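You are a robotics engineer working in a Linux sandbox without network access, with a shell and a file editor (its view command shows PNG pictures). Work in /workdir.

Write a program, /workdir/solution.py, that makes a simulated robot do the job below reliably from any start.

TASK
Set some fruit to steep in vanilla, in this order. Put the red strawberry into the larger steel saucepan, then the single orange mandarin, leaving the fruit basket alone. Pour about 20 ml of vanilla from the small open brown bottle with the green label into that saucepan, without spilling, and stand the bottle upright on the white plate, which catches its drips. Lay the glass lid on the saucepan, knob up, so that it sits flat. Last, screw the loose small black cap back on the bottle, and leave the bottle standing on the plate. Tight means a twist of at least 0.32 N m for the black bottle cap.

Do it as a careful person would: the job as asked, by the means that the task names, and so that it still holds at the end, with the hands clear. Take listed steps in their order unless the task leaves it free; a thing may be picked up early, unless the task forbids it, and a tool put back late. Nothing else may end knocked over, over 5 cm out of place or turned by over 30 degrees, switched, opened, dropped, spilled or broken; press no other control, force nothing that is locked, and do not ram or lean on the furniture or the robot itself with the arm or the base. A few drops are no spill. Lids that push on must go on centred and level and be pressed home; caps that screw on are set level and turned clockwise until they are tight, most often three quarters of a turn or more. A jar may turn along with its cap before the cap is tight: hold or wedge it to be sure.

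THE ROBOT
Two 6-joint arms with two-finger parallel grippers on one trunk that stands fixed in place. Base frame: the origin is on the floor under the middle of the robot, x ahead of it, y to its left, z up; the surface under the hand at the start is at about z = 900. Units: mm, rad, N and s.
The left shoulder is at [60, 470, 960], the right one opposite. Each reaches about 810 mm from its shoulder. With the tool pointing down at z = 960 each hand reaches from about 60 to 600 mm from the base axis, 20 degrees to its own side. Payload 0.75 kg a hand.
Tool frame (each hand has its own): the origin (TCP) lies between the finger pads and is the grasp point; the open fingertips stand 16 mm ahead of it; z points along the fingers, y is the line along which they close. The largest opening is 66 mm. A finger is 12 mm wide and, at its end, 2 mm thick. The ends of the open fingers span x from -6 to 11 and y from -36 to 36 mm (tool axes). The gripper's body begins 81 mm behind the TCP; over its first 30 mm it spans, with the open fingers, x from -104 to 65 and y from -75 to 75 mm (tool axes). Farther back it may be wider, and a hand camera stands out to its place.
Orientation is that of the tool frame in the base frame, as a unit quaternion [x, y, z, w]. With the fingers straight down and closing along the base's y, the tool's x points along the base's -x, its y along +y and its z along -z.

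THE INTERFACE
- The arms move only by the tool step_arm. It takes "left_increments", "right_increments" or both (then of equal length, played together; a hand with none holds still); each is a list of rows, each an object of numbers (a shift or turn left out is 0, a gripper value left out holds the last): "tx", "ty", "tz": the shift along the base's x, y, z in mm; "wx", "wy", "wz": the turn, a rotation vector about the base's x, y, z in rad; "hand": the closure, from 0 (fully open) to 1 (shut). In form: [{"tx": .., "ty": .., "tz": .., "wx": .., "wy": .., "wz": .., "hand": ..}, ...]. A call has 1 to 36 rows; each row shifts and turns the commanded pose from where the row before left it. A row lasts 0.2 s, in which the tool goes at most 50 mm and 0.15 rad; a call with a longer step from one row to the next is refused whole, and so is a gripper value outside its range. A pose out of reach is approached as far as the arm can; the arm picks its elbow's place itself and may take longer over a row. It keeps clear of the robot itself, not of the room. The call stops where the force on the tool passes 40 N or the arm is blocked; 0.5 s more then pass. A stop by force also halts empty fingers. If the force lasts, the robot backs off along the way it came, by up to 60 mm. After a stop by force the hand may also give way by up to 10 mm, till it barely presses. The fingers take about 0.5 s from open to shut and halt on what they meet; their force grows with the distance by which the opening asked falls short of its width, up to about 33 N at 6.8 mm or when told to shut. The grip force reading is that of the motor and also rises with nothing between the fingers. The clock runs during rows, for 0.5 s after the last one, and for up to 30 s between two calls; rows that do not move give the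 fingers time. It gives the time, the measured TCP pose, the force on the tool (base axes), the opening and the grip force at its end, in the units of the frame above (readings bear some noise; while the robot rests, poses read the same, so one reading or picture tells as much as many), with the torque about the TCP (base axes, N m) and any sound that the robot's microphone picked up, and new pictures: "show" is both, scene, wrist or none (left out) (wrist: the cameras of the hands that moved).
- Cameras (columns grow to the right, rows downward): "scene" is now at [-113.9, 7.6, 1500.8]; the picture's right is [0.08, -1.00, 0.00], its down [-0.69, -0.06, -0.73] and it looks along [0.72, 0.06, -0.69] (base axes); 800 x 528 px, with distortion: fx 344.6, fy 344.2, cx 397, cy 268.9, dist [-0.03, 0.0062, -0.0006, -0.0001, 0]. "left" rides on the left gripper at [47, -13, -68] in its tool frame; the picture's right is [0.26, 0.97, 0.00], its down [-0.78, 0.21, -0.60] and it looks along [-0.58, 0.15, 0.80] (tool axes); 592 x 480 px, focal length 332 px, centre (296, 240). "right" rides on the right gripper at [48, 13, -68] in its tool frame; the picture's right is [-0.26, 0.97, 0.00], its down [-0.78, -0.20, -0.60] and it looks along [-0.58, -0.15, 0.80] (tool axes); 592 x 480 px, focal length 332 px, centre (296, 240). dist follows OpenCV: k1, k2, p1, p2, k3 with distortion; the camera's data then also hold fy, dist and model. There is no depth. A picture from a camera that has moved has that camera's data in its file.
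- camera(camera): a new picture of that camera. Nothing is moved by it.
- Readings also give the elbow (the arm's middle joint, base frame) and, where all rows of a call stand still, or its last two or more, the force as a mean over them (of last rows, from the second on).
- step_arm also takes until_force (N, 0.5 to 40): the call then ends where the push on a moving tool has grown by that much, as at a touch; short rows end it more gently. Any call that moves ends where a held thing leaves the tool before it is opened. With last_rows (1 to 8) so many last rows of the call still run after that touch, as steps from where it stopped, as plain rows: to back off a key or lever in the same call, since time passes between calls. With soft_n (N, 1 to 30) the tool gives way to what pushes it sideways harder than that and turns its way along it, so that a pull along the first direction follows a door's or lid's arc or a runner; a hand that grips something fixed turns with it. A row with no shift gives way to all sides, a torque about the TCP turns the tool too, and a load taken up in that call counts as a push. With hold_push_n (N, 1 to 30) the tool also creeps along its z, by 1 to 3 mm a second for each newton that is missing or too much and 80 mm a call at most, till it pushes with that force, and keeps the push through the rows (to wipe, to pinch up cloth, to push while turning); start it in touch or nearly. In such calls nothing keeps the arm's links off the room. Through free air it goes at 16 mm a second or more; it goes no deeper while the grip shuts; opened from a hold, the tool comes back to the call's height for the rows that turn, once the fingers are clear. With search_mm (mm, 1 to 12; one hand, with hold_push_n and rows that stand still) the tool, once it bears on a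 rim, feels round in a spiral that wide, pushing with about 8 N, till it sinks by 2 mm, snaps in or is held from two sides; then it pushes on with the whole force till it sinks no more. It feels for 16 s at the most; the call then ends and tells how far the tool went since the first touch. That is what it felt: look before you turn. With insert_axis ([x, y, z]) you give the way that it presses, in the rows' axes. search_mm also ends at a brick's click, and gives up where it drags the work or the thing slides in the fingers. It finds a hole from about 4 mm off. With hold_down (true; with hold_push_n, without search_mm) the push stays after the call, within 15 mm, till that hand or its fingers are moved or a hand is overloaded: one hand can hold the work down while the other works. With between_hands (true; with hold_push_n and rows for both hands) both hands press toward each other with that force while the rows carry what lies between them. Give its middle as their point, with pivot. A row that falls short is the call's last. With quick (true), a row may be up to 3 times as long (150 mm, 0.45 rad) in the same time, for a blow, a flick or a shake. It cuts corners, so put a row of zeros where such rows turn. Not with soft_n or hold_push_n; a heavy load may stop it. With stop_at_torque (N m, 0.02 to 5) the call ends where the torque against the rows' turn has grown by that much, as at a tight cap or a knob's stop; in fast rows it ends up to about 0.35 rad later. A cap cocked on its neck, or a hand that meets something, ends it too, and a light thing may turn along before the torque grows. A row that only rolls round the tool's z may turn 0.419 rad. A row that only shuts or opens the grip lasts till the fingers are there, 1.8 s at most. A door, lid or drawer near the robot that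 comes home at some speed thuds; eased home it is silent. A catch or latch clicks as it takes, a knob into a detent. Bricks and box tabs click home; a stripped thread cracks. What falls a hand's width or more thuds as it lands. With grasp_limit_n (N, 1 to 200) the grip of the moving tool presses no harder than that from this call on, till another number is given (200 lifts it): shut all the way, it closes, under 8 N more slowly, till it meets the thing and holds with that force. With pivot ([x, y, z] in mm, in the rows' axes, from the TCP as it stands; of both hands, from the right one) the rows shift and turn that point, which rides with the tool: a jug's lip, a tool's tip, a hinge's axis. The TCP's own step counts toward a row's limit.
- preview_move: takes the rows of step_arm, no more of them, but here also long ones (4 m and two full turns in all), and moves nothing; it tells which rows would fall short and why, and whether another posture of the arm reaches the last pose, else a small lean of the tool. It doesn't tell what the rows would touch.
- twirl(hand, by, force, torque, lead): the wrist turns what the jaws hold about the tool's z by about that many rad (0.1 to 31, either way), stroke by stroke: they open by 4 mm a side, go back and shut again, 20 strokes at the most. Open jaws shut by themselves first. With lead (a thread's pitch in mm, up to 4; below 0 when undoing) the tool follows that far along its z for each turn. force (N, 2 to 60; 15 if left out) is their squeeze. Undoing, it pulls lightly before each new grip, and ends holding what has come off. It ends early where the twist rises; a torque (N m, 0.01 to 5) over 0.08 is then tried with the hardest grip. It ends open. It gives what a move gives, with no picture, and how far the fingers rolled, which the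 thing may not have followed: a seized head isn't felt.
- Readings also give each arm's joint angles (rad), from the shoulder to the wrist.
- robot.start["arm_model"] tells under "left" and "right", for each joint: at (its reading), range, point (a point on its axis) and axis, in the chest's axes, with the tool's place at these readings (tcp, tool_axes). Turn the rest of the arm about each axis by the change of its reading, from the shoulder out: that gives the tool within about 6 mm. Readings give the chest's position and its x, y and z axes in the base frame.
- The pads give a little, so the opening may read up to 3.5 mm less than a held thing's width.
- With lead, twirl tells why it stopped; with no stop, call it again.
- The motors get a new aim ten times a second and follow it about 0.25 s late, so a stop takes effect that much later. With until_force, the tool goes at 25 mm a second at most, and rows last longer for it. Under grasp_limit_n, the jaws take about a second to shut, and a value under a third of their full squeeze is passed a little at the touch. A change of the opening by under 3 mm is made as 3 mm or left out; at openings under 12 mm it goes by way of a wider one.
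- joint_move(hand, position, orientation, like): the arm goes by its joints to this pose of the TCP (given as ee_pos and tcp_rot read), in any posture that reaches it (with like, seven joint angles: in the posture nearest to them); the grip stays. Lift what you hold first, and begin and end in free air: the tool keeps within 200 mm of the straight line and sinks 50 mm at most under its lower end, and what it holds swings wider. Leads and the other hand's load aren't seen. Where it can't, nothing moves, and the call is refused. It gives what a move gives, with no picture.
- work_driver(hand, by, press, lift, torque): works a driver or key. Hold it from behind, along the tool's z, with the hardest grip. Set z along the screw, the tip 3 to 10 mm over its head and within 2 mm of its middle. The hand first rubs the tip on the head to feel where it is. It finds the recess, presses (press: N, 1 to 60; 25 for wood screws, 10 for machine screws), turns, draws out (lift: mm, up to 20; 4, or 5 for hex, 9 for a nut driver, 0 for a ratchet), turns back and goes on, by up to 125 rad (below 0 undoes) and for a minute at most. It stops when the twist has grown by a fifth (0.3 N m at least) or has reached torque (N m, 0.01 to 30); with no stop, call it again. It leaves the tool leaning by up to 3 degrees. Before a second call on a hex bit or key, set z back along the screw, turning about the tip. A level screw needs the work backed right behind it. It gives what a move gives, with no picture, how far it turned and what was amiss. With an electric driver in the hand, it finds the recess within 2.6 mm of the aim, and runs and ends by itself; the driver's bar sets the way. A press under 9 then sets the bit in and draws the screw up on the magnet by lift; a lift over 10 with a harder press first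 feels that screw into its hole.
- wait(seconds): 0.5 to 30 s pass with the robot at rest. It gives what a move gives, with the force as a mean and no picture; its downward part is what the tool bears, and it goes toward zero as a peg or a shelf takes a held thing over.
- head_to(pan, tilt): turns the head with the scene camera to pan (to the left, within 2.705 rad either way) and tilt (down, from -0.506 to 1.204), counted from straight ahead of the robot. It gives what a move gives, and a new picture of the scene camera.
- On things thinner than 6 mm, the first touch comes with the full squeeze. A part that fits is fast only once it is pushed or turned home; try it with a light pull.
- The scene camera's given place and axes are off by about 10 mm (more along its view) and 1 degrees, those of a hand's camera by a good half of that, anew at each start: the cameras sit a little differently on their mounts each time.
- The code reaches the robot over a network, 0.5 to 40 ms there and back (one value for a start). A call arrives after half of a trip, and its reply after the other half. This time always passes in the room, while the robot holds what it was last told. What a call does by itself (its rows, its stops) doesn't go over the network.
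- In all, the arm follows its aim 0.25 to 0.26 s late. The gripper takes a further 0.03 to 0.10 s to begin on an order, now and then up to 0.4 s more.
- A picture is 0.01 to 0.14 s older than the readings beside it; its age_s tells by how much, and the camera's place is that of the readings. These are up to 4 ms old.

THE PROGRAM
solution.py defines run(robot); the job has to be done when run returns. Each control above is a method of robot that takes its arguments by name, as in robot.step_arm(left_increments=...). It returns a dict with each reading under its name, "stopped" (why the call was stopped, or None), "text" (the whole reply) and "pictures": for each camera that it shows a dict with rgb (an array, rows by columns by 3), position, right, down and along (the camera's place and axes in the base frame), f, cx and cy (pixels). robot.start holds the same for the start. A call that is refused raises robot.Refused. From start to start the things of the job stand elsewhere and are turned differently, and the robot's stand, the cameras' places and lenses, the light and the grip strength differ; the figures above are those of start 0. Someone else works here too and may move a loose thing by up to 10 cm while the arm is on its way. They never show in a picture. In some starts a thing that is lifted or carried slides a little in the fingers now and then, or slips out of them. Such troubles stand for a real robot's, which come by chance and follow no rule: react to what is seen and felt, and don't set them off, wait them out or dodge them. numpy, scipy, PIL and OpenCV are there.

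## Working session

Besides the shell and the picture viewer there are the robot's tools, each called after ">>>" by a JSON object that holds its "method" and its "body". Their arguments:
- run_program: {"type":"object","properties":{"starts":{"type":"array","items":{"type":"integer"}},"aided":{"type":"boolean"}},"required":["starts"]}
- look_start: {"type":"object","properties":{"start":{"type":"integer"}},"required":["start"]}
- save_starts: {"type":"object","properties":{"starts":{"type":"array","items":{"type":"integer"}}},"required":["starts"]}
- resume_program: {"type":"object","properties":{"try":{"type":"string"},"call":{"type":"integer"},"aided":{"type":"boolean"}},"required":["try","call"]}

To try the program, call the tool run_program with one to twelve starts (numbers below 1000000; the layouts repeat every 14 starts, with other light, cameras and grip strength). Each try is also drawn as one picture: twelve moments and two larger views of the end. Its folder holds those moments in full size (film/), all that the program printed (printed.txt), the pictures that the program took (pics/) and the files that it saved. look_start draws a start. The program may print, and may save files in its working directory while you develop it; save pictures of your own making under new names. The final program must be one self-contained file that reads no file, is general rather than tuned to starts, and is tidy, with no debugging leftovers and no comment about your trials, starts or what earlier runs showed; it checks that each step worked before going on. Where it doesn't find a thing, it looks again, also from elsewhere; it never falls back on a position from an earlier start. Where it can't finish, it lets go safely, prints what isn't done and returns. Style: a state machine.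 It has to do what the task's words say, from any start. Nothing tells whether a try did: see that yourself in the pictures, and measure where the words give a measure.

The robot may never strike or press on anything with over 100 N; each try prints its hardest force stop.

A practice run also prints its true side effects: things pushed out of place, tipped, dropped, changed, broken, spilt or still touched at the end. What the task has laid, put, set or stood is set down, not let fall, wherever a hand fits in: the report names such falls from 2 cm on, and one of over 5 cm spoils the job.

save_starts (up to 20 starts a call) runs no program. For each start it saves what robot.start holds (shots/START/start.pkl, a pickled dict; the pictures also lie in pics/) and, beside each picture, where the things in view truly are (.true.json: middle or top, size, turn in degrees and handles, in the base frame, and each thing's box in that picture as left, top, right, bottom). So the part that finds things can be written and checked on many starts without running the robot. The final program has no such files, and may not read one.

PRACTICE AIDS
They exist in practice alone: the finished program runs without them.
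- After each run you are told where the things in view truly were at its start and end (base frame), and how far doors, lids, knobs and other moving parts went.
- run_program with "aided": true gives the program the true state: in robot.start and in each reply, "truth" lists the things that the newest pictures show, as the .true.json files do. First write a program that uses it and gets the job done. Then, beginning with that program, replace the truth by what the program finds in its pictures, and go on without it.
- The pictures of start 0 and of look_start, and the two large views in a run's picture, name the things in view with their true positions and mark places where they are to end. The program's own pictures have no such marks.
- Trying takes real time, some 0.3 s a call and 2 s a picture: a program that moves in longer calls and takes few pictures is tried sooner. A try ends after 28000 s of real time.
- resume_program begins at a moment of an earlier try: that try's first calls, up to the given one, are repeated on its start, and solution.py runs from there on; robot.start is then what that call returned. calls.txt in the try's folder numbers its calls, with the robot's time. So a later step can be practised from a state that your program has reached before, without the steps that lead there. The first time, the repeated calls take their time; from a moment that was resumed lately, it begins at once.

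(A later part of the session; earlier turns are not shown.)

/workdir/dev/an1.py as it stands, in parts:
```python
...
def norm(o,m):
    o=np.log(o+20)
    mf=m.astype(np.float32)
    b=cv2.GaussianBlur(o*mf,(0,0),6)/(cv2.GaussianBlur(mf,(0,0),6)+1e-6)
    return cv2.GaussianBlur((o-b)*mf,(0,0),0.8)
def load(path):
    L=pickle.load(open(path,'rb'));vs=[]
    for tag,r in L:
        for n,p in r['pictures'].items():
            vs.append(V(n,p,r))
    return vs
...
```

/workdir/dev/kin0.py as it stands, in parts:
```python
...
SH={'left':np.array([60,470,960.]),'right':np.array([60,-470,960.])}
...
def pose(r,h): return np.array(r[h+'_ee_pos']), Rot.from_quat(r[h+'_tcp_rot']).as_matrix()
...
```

View /tmp/a.png

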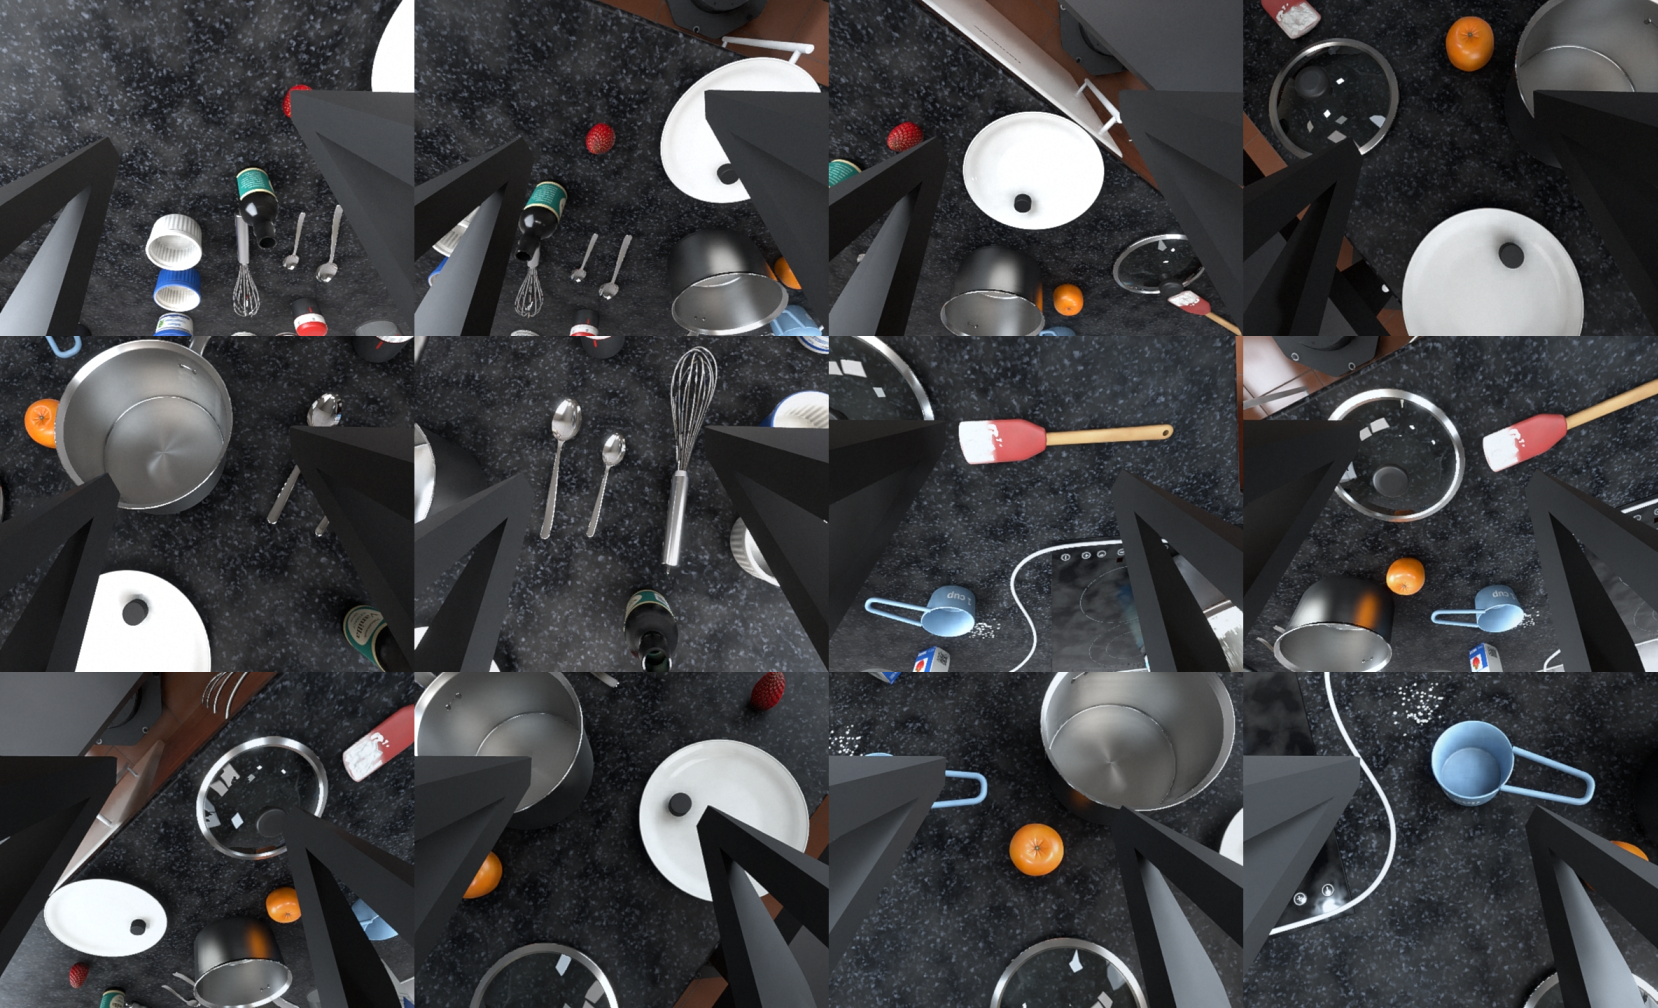

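View /tmp/b.png

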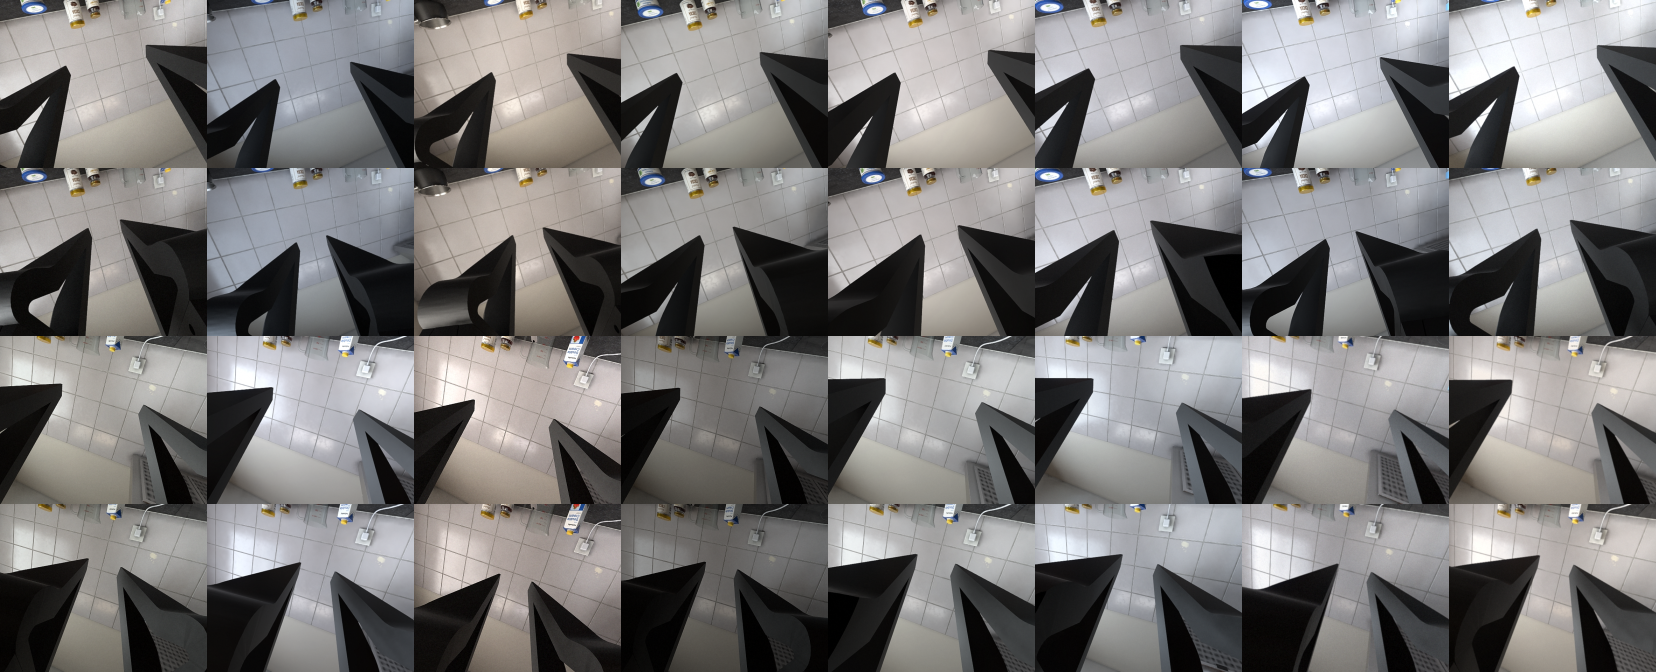

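```bash
cd /workdir/dev; cat > fing.py <<'EOF'
from kin0 import *
import cv2
from scipy.optimize import least_squares
from scipy.ndimage import map_coordinates
def mount(r,h):
    p=r['pictures'][h];t,R=pose(r,h)
    return R.T@(p['position']-t),R.T@np.stack([p['right'],p['down'],p['along']],1)
def refine(g,a,b,side):
    d=(b-a)/np.linalg.norm(b-a);n=np.array([-d[1],d[0]])
    P=a+np.linspace(0,1,25)[:,None]*(b-a);s=np.arange(-4,4.01,0.25)
    Q=P[:,None]+s[None,:,None]*n
    v=map_coordinates(g,[Q[...,1],Q[...,0]],order=1,mode='nearest');dv=np.abs(np.gradient(v,axis=1))
    w=np.clip(dv-0.5*dv.max(1,keepdims=True),0,None)
    return P+((w*s).sum(1)/w.sum(1))[:,None]*n
D=[];vis=[]
for s in (0,1,2,5,6,8,9,13):
    L=pickle.load(open(f'../runs/005_start{s}/log.pkl','rb'))
    for t,r in L:
        if t!='fing':continue
        h=r['h'];rgb=r['pictures'][h]['rgb'];g=cv2.GaussianBlur(cv2.cvtColor(rgb,cv2.COLOR_RGB2GRAY).astype(np.float32),(0,0),0.7)
        wall=np.median(g[100:180,220:380])
        m=(g<0.62*wall).astype(np.uint8);m[:95]=0
        m=cv2.morphologyEx(m,cv2.MORPH_OPEN,np.ones((3,3)))
        n,lab,st,_=cv2.connectedComponentsWithStats(m)
        for side,col in ((-1,2),(1,589)):
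            ks=[k for k in np.unique(lab[:,col]) if k>0]
            k=max(ks,key=lambda k:st[k,4])
            c=max(cv2.findContours((lab==k).astype(np.uint8),cv2.RETR_EXTERNAL,cv2.CHAIN_APPROX_NONE)[0],key=len)
            poly=cv2.approxPolyDP(c,1.6,True)[:,0].astype(float)
            i=np.argmin(poly[:,1]+side*0.45*poly[:,0]*1.0)
            nb=[poly[(i+q*side)%len(poly)] for q in (-1,0,1,2)]
            # order: far end of A, tip1, tip2, far end of B
            A,t1,t2,B=nb
            lt=np.linalg.norm(t1-t2)
            ok=10<lt<45 and np.linalg.norm(A-t1)>60 and np.linalg.norm(B-t2)>80
            if not ok: print('skip',s,h,side,np.array(nb).tolist());continue
            ua=(A-t1)/np.linalg.norm(A-t1);ub=(B-t2)/np.linalg.norm(B-t2)
            D.append(dict(s=s,h=h,side=side,w=r[h+'_gripper_width'],mount=mount(r,h),A=refine(g,t1+10*ua,t1+min(110,np.linalg.norm(A-t1)-10)*ua,side),
               T=refine(g,t1+0.3*(t2-t1),t1+0.75*(t2-t1),side)[::4],B=refine(g,t2+8*ub,t2+min(200,np.linalg.norm(B-t2)-10)*ub,side)))
print(len(D))
for h in SH: print(h,np.mean([d['mount'][0] for d in D if d['h']==h],0),np.std([d['mount'][0] for d in D if d['h']==h],0),np.round(np.mean([d['mount'][1] for d in D if d['h']==h],0),4).T.tolist())
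pickle.dump(D,open('fing.pkl','wb'))
EOF
python3 fing.py
```

```text
skip 0 right -1 [[173.0, 194.0], [188.0, 188.0], [202.0, 216.0], [153.0, 479.0]]
skip 0 right 1 [[591.0, 133.0], [419.0, 128.0], [416.0, 130.0], [417.0, 163.0]]
skip 0 right -1 [[212.0, 182.0], [220.0, 180.0], [232.0, 209.0], [197.0, 479.0]]
skip 0 right -1 [[244.0, 174.0], [252.0, 172.0], [262.0, 197.0], [244.0, 479.0]]
skip 0 right 1 [[352.0, 147.0], [342.0, 148.0], [348.0, 182.0], [454.0, 460.0]]
skip 0 left -1 [[159.0, 136.0], [177.0, 137.0], [176.0, 170.0], [58.0, 381.0]]
skip 0 left 1 [[413.0, 197.0], [409.0, 197.0], [396.0, 221.0], [407.0, 281.0]]
skip 0 left -1 [[0.0, 168.0], [214.0, 146.0], [215.0, 157.0], [211.0, 182.0]]
skip 0 left 1 [[387.0, 192.0], [377.0, 189.0], [365.0, 215.0], [375.0, 287.0]]
skip 0 left -1 [[245.0, 155.0], [253.0, 156.0], [246.0, 191.0], [148.0, 455.0]]
skip 0 left 1 [[350.0, 181.0], [345.0, 180.0], [334.0, 207.0], [334.0, 222.0]]
skip 1 right -1 [[573.0, 181.0], [591.0, 175.0], [591.0, 479.0], [0.0, 479.0]]
skip 1 right 1 [[197.0, 227.0], [194.0, 226.0], [0.0, 355.0], [0.0, 479.0]]
skip 1 right -1 [[588.0, 137.0], [591.0, 132.0], [591.0, 479.0], [6.0, 479.0]]
skip 1 right 1 [[226.0, 220.0], [221.0, 220.0], [33.0, 356.0], [14.0, 363.0]]
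skip 1 right -1 [[585.0, 148.0], [591.0, 148.0], [591.0, 479.0], [84.0, 479.0]]
skip 1 right 1 [[256.0, 213.0], [252.0, 213.0], [77.0, 351.0], [61.0, 358.0]]
skip 1 left 1 [[444.0, 214.0], [433.0, 211.0], [417.0, 238.0], [444.0, 351.0]]
skip 1 left -1 [[219.0, 157.0], [229.0, 158.0], [223.0, 195.0], [128.0, 416.0]]
skip 1 left 1 [[427.0, 215.0], [400.0, 202.0], [385.0, 232.0], [427.0, 479.0]]
skip 1 left -1 [[260.0, 167.0], [267.0, 167.0], [268.0, 171.0], [261.0, 201.0]]
skip 1 left 1 [[372.0, 195.0], [365.0, 193.0], [352.0, 224.0], [379.0, 479.0]]
skip 2 right -1 [[573.0, 167.0], [591.0, 167.0], [591.0, 479.0], [0.0, 479.0]]
skip 2 right 1 [[21.0, 284.0], [0.0, 250.0], [0.0, 256.0], [17.0, 284.0]]
skip 2 right -1 [[584.0, 188.0], [591.0, 182.0], [591.0, 479.0], [0.0, 479.0]]
skip 2 right 1 [[21.0, 282.0], [0.0, 249.0], [0.0, 256.0], [15.0, 280.0]]
skip 2 right -1 [[583.0, 187.0], [591.0, 181.0], [591.0, 479.0], [0.0, 479.0]]
skip 2 right 1 [[21.0, 282.0], [0.0, 248.0], [0.0, 255.0], [16.0, 282.0]]
skip 2 left -1 [[163.0, 182.0], [172.0, 182.0], [171.0, 214.0], [81.0, 387.0]]
skip 2 left 1 [[412.0, 243.0], [398.0, 237.0], [385.0, 260.0], [420.0, 479.0]]
skip 2 left -1 [[202.0, 191.0], [210.0, 191.0], [207.0, 220.0], [119.0, 423.0]]
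skip 2 left 1 [[375.0, 232.0], [367.0, 230.0], [355.0, 256.0], [380.0, 479.0]]
skip 2 left -1 [[205.0, 213.0], [245.0, 199.0], [246.0, 204.0], [241.0, 228.0]]
skip 2 left 1 [[341.0, 223.0], [335.0, 222.0], [325.0, 246.0], [337.0, 479.0]]
skip 5 right -1 [[151.0, 211.0], [159.0, 209.0], [175.0, 237.0], [119.0, 478.0]]
skip 5 right 1 [[411.0, 149.0], [396.0, 150.0], [399.0, 186.0], [505.0, 400.0]]
skip 5 right -1 [[182.0, 204.0], [192.0, 201.0], [206.0, 227.0], [162.0, 479.0]]
skip 5 right 1 [[369.0, 159.0], [357.0, 159.0], [362.0, 194.0], [456.0, 429.0]]
skip 5 right -1 [[221.0, 193.0], [226.0, 193.0], [238.0, 224.0], [208.0, 479.0]]
skip 5 right 1 [[326.0, 168.0], [319.0, 169.0], [326.0, 201.0], [406.0, 458.0]]
skip 5 left -1 [[156.0, 148.0], [168.0, 149.0], [168.0, 181.0], [55.0, 388.0]]
skip 5 left 1 [[402.0, 203.0], [395.0, 202.0], [383.0, 231.0], [406.0, 344.0]]
skip 5 left -1 [[194.0, 157.0], [205.0, 157.0], [203.0, 190.0], [99.0, 418.0]]
skip 5 left 1 [[371.0, 196.0], [364.0, 195.0], [353.0, 220.0], [381.0, 428.0]]
skip 5 left -1 [[88.0, 199.0], [241.0, 165.0], [242.0, 171.0], [237.0, 199.0]]
skip 5 left 1 [[339.0, 189.0], [332.0, 187.0], [322.0, 213.0], [332.0, 332.0]]
skip 6 right -1 [[185.0, 209.0], [192.0, 208.0], [207.0, 236.0], [165.0, 479.0]]
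skip 6 right 1 [[466.0, 142.0], [457.0, 144.0], [455.0, 179.0], [457.0, 185.0]]
skip 6 right -1 [[222.0, 200.0], [228.0, 199.0], [240.0, 225.0], [241.0, 236.0]]
skip 6 right 1 [[430.0, 154.0], [414.0, 154.0], [414.0, 191.0], [540.0, 434.0]]
skip 6 right -1 [[254.0, 195.0], [265.0, 190.0], [276.0, 219.0], [265.0, 479.0]]
skip 6 right 1 [[381.0, 164.0], [371.0, 164.0], [374.0, 200.0], [483.0, 460.0]]
skip 6 left -1 [[0.0, 124.0], [161.0, 121.0], [164.0, 123.0], [163.0, 165.0]]
skip 6 left 1 [[444.0, 190.0], [438.0, 190.0], [421.0, 223.0], [442.0, 298.0]]
skip 6 left -1 [[196.0, 132.0], [209.0, 133.0], [210.0, 143.0], [206.0, 176.0]]
skip 6 left 1 [[407.0, 181.0], [401.0, 181.0], [386.0, 211.0], [388.0, 228.0]]
skip 6 left -1 [[244.0, 143.0], [255.0, 144.0], [248.0, 184.0], [149.0, 478.0]]
skip 6 left 1 [[591.0, 290.0], [364.0, 171.0], [351.0, 200.0], [350.0, 212.0]]
skip 8 right -1 [[147.0, 197.0], [154.0, 196.0], [171.0, 228.0], [107.0, 479.0]]
skip 8 right 1 [[587.0, 131.0], [420.0, 128.0], [414.0, 131.0], [416.0, 170.0]]
skip 8 right -1 [[147.0, 206.0], [189.0, 187.0], [204.0, 216.0], [204.0, 223.0]]
skip 8 right 1 [[382.0, 139.0], [371.0, 141.0], [376.0, 181.0], [451.0, 346.0]]
skip 8 right -1 [[210.0, 184.0], [226.0, 178.0], [239.0, 208.0], [207.0, 479.0]]
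skip 8 right 1 [[339.0, 150.0], [329.0, 151.0], [336.0, 188.0], [427.0, 455.0]]
skip 8 left -1 [[0.0, 120.0], [162.0, 121.0], [166.0, 123.0], [165.0, 158.0]]
skip 8 left 1 [[440.0, 199.0], [419.0, 191.0], [403.0, 222.0], [422.0, 311.0]]
skip 8 left -1 [[0.0, 141.0], [207.0, 133.0], [208.0, 143.0], [204.0, 172.0]]
skip 8 left 1 [[399.0, 187.0], [385.0, 182.0], [371.0, 210.0], [371.0, 218.0]]
skip 8 left -1 [[242.0, 143.0], [249.0, 144.0], [241.0, 186.0], [149.0, 429.0]]
skip 8 left 1 [[400.0, 198.0], [350.0, 172.0], [337.0, 202.0], [347.0, 307.0]]
skip 9 right -1 [[171.0, 221.0], [179.0, 219.0], [192.0, 241.0], [192.0, 248.0]]
skip 9 right 1 [[400.0, 163.0], [394.0, 164.0], [396.0, 195.0], [506.0, 416.0]]
skip 9 right -1 [[203.0, 212.0], [209.0, 211.0], [221.0, 238.0], [187.0, 479.0]]
skip 9 right 1 [[365.0, 172.0], [358.0, 173.0], [363.0, 204.0], [459.0, 436.0]]
skip 9 right -1 [[235.0, 204.0], [239.0, 204.0], [250.0, 228.0], [229.0, 479.0]]
skip 9 right 1 [[331.0, 181.0], [324.0, 182.0], [330.0, 210.0], [412.0, 456.0]]
skip 9 left -1 [[164.0, 155.0], [197.0, 153.0], [195.0, 187.0], [89.0, 411.0]]
skip 9 left 1 [[439.0, 211.0], [434.0, 211.0], [419.0, 236.0], [423.0, 258.0]]
skip 9 left -1 [[202.0, 167.0], [236.0, 162.0], [232.0, 196.0], [137.0, 446.0]]
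skip 9 left 1 [[591.0, 306.0], [403.0, 203.0], [388.0, 230.0], [397.0, 270.0]]
skip 9 left -1 [[252.0, 176.0], [274.0, 171.0], [275.0, 176.0], [269.0, 200.0]]
skip 9 left 1 [[376.0, 197.0], [369.0, 195.0], [357.0, 221.0], [364.0, 274.0]]
skip 13 right -1 [[425.0, 129.0], [591.0, 135.0], [591.0, 463.0], [563.0, 416.0]]
skip 13 right 1 [[188.0, 192.0], [183.0, 190.0], [0.0, 287.0], [0.0, 479.0]]
skip 13 right -1 [[398.0, 139.0], [591.0, 157.0], [591.0, 479.0], [528.0, 479.0]]
skip 13 right 1 [[219.0, 182.0], [215.0, 182.0], [0.0, 304.0], [0.0, 479.0]]
skip 13 right -1 [[586.0, 172.0], [591.0, 172.0], [591.0, 479.0], [460.0, 479.0]]
skip 13 right 1 [[252.0, 174.0], [248.0, 174.0], [44.0, 300.0], [25.0, 308.0]]
skip 13 left -1 [[0.0, 125.0], [176.0, 125.0], [180.0, 127.0], [176.0, 166.0]]
skip 13 left 1 [[427.0, 193.0], [423.0, 193.0], [408.0, 219.0], [423.0, 291.0]]
skip 13 left 1 [[408.0, 191.0], [390.0, 184.0], [376.0, 211.0], [391.0, 303.0]]
skip 13 left -1 [[251.0, 146.0], [258.0, 147.0], [252.0, 183.0], [149.0, 458.0]]
skip 13 left 1 [[366.0, 178.0], [355.0, 175.0], [343.0, 205.0], [353.0, 302.0]]
3
left [ 47.57 -13.08 -67.13] [0.03 0.49 0.2 ] [[0.2567, 0.9665, -0.0009], [-0.7752, 0.2053, -0.5975], [-0.5772, 0.1541, 0.8019]]
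right [ 47.68  12.15 -67.4 ] [0. 0. 0.] [[-0.2547, 0.967, -0.0002], [-0.7765, -0.2046, -0.5959], [-0.5763, -0.1517, 0.803]]
```

```bash
cd /workdir/dev; cat > fing.py <<'EOF'
from kin0 import *
import cv2
from scipy.optimize import least_squares
from scipy.ndimage import map_coordinates
def mount(r,h):
    p=r['pictures'][h];t,R=pose(r,h)
    return R.T@(p['position']-t),R.T@np.stack([p['right'],p['down'],p['along']],1)
F,C=331.9,np.array([296,240.])
cams=[]
for s in (0,1,2,5,6,8,9,13):
    L=pickle.load(open(f'../runs/005_start{s}/log.pkl','rb'))
    for h in SH:
        rs=[r for t,r in L if t=='fing' and r['h']==h]
        ms=[mount(r,h) for r in rs]
        cams.append(dict(s=s,h=h,t0=np.mean([m[0] for m in ms],0),R0=Rot.from_matrix([m[1] for m in ms]).mean().as_matrix(),x=np.zeros(6),rgb=[r['pictures'][h]['rgb'] for r in rs],
          pics=[(r[h+'_gripper_width'],np.log(cv2.GaussianBlur(cv2.cvtColor(r['pictures'][h]['rgb'],cv2.COLOR_RGB2GRAY).astype(np.float32),(0,0),0.7)+25)) for r in rs]))
for h in SH:
    t0=np.mean([c['t0'] for c in cams if c['h']==h],0);R0=Rot.from_matrix([c['R0'] for c in cams if c['h']==h]).mean().as_matrix()
    print(h,t0,np.std([c['t0'] for c in cams if c['h']==h],0),np.round(R0.T,4).tolist())
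    for c in cams:
        if c['h']==h: c['t0']=t0;c['R0']=R0
def proj(c,X,x=None):
    x=c['x'] if x is None else x
    R=Rot.from_rotvec(np.radians(x[3:])).as_matrix()@c['R0'];d=(X-c['t0']-x[:3])@R
    return d[...,:2]/d[...,2:]*F+C
# model per finger: A: x,y at z=10 and at z=-20; B: x,y at z=10 and z=-25; T: (y,z) at x=5 and x=-1
M=np.array([[9,3.5,18,12,-5,0,-17,0,0,16,0,16.]]*2)
def segs(M,side,w):
    m=M[(side+1)//2]
    S=np.array([[[m[0],m[1],10],[m[2],m[3],-15]],[[m[4],m[5],10],[m[6],m[7],-25]],[[5,m[8],m[9]],[-1,m[10],m[11]]]],float)
    S[...,1]=side*(S[...,1]+w/2);return S
NS=(16,22,6)
def pts(M,side,w):
    S=segs(M,side,w)
    return [S[k,0]+np.linspace(0,1,NS[k])[:,None]*(S[k,1]-S[k,0]) for k in range(3)]
def normals(uv,k,side):
    d=uv[-1]-uv[0];d/=np.linalg.norm(d);n=np.array([-d[1],d[0]])*side
    return -n if k==0 else n
def coarse(c):
    g=np.stack(np.meshgrid(np.arange(-11,11.1,1),np.arange(-11,11.1,1),np.arange(-12,12.1,2),indexing='ij'),-1).reshape(-1,3)
    sc=np.zeros(len(g))
    for w,im in c['pics']:
        b=cv2.GaussianBlur(im,(0,0),3);gy,gx=np.gradient(b)
        for side in(-1,1):
            for k,P in enumerate(pts(M,side,w)):
                n=normals(proj(c,P,np.zeros(6)),k,side)
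                uv=proj(c,P[None]-g[:,None],np.zeros(6));G=np.clip(gx*n[0]+gy*n[1],-0.05,0.08)
                sc+=map_coordinates(G,[uv[...,1],uv[...,0]],order=0).mean(1)
    c['x']=np.r_[g[np.argmax(sc)],0,0,0]
def measure(c,rad):
    c['obs']=[]
    for w,im in c['pics']:
        for side in(-1,1):
            for k,P in enumerate(pts(M,side,w)):
                uv=proj(c,P);n=normals(uv,k,side);s=np.arange(-rad,rad+.01,0.25)
                Q=uv[:,None]+s[None,:,None]*n
                v=np.exp(map_coordinates(im,[Q[...,1],Q[...,0]],order=1,mode='nearest'));dv=np.gradient(v,axis=1)*4
                i=dv.argmax(1);mx=dv.max(1)
                wt=np.clip(dv-0.5*mx[:,None],0,None)*(np.abs(s[None]-s[i][:,None])<2)
                off=(wt*s).sum(1)/(wt.sum(1)+1e-9)
                ok=(mx>4)&(uv[:,0]>8)&(uv[:,0]<584)&(uv[:,1]<472)
                c['obs'].append((w,side,k,ok,uv+off[:,None]*n))
def resid(c,M,x):
    out=[]
    for w,side,k,ok,q in c['obs']:
        uv=proj(c,segs(M,side,w)[k],x);n=normals(uv,k,side);out.append(((q-uv[0])@n)[ok])
    return np.r_[np.concatenate(out),x[:3]/3,x[3:]/0.4]
M0=M.copy()
for c in cams: coarse(c)
def gn(fun_blocks):pass
for it,rad in enumerate((12,10,8,5,3,3,3)):
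    for c in cams: measure(c,rad)
    for rep in range(2):
        N=12+6*len(cams);H=np.zeros((N,N));b=np.zeros(N)
        for i,c in enumerate(cams):
            r=resid(c,M,c['x']);J=np.zeros((len(r),18))
            for j in range(12):
                d=np.zeros(12);d[j]=1e-3;J[:,j]=(resid(c,M+d,c['x'])-r)/1e-3
            for j in range(6):
                d=np.zeros(6);d[j]=1e-3;J[:,12+j]=(resid(c,M,c['x']+d)-r)/1e-3
            w=1/(1+(r/(rad/6))**2);w[-6:]=1;idx=np.r_[0:12,12+6*i:18+6*i]
            H[np.ix_(idx,idx)]+=J.T@(J*w[:,None]);b[idx]+=J.T@(w*r)
        H[:12,:12]+=np.eye(12)/9;b[:12]+=(M-M0)[0]/9
        d=-np.linalg.solve(H,b);M=M+d[:12]
        for i,c in enumerate(cams): c['x']=c['x']+d[12+6*i:18+6*i]
print(M[0])
for c in cams:
    r=resid(c,M,c['x'])[:-6];print(c['s'],c['h'],c['x'],'med %.2f p90 %.2f'%(np.median(abs(r)),np.percentile(abs(r),90)),len(r))
ims=[]
for c in cams[:3]:
    im=c['rgb'][1].copy()
    for side in(-1,1):
        for P in pts(M,side,c['pics'][1][0]):
            for u in proj(c,P): cv2.circle(im,tuple(np.round(u).astype(int)),1,(255,0,0),-1)
    ims.append(im)
cv2.imwrite('/tmp/a.png',np.hstack(ims)[...,::-1])
EOF
time python3 fing.py
```

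```text
left [ 47.86 -12.72 -67.77] [0.2  0.83 0.74] [[0.2559, 0.9667, -0.0001], [-0.7754, 0.2052, -0.5972], [-0.5773, 0.153, 0.8021]]
right [ 47.68  12.58 -67.72] [0.1  0.28 0.23] [[-0.2555, 0.9668, -0.0004], [-0.7756, -0.2052, -0.597], [-0.5772, -0.1523, 0.8023]]
[ 10.22   4.09  15.26  14.95  -2.27   0.43 -14.95   3.95  -0.03  14.92  -0.03  14.58]
0 left [-1.36  1.66 -2.89  0.11  0.01 -0.35] med 0.10 p90 0.26 255
0 right [-1.3  -2.75 -5.76 -0.04 -0.43  0.25] med 0.08 p90 0.24 264
1 left [-2.68 -2.11  4.01  0.61  0.22 -0.28] med 0.08 p90 0.21 259
1 right [11.03  0.25 -4.36  0.12 -0.05 -0.14] med 0.11 p90 0.32 264
2 left [ 9.39  0.63  1.5   0.17  0.29 -0.73] med 0.16 p90 0.38 264
2 right [ 7.59 -8.26 -8.64  0.21  0.2   0.48] med 0.15 p90 0.36 264
5 left [ 2.15  3.94 -4.42 -0.37  0.34  0.54] med 0.14 p90 0.33 261
5 right [-0.91  4.08  1.57 -0.17 -0.1   0.03] med 0.12 p90 0.40 264
6 left [-8.94  0.48  9.45 -0.9  -0.5   0.31] med 0.11 p90 0.26 251
6 right [-1.86 -8.05  8.21  0.09 -0.11 -0.13] med 0.12 p90 0.29 259
8 left [-6.48  1.84  3.04 -0.36 -0.1  -0.95] med 0.12 p90 0.36 256
8 right [-7.41  0.68  6.33 -0.07  0.2  -0.07] med 0.14 p90 0.31 263
9 left [-0.8  -5.42  2.1  -0.42  0.04 -0.06] med 0.13 p90 0.33 239
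9 right [ 5.56  3.69 -5.51 -0.52  0.47  0.56] med 0.10 p90 0.23 264
13 left [-5.28  0.75  0.38  0.47 -0.1  -0.72] med 0.09 p90 0.26 261
13 right [-2.09 -2.51 -2.46  0.51 -0.41  0.25] med 0.12 p90 0.26 264
real	0m4.226s
user	0m3.938s
sys	0m0.467s
```

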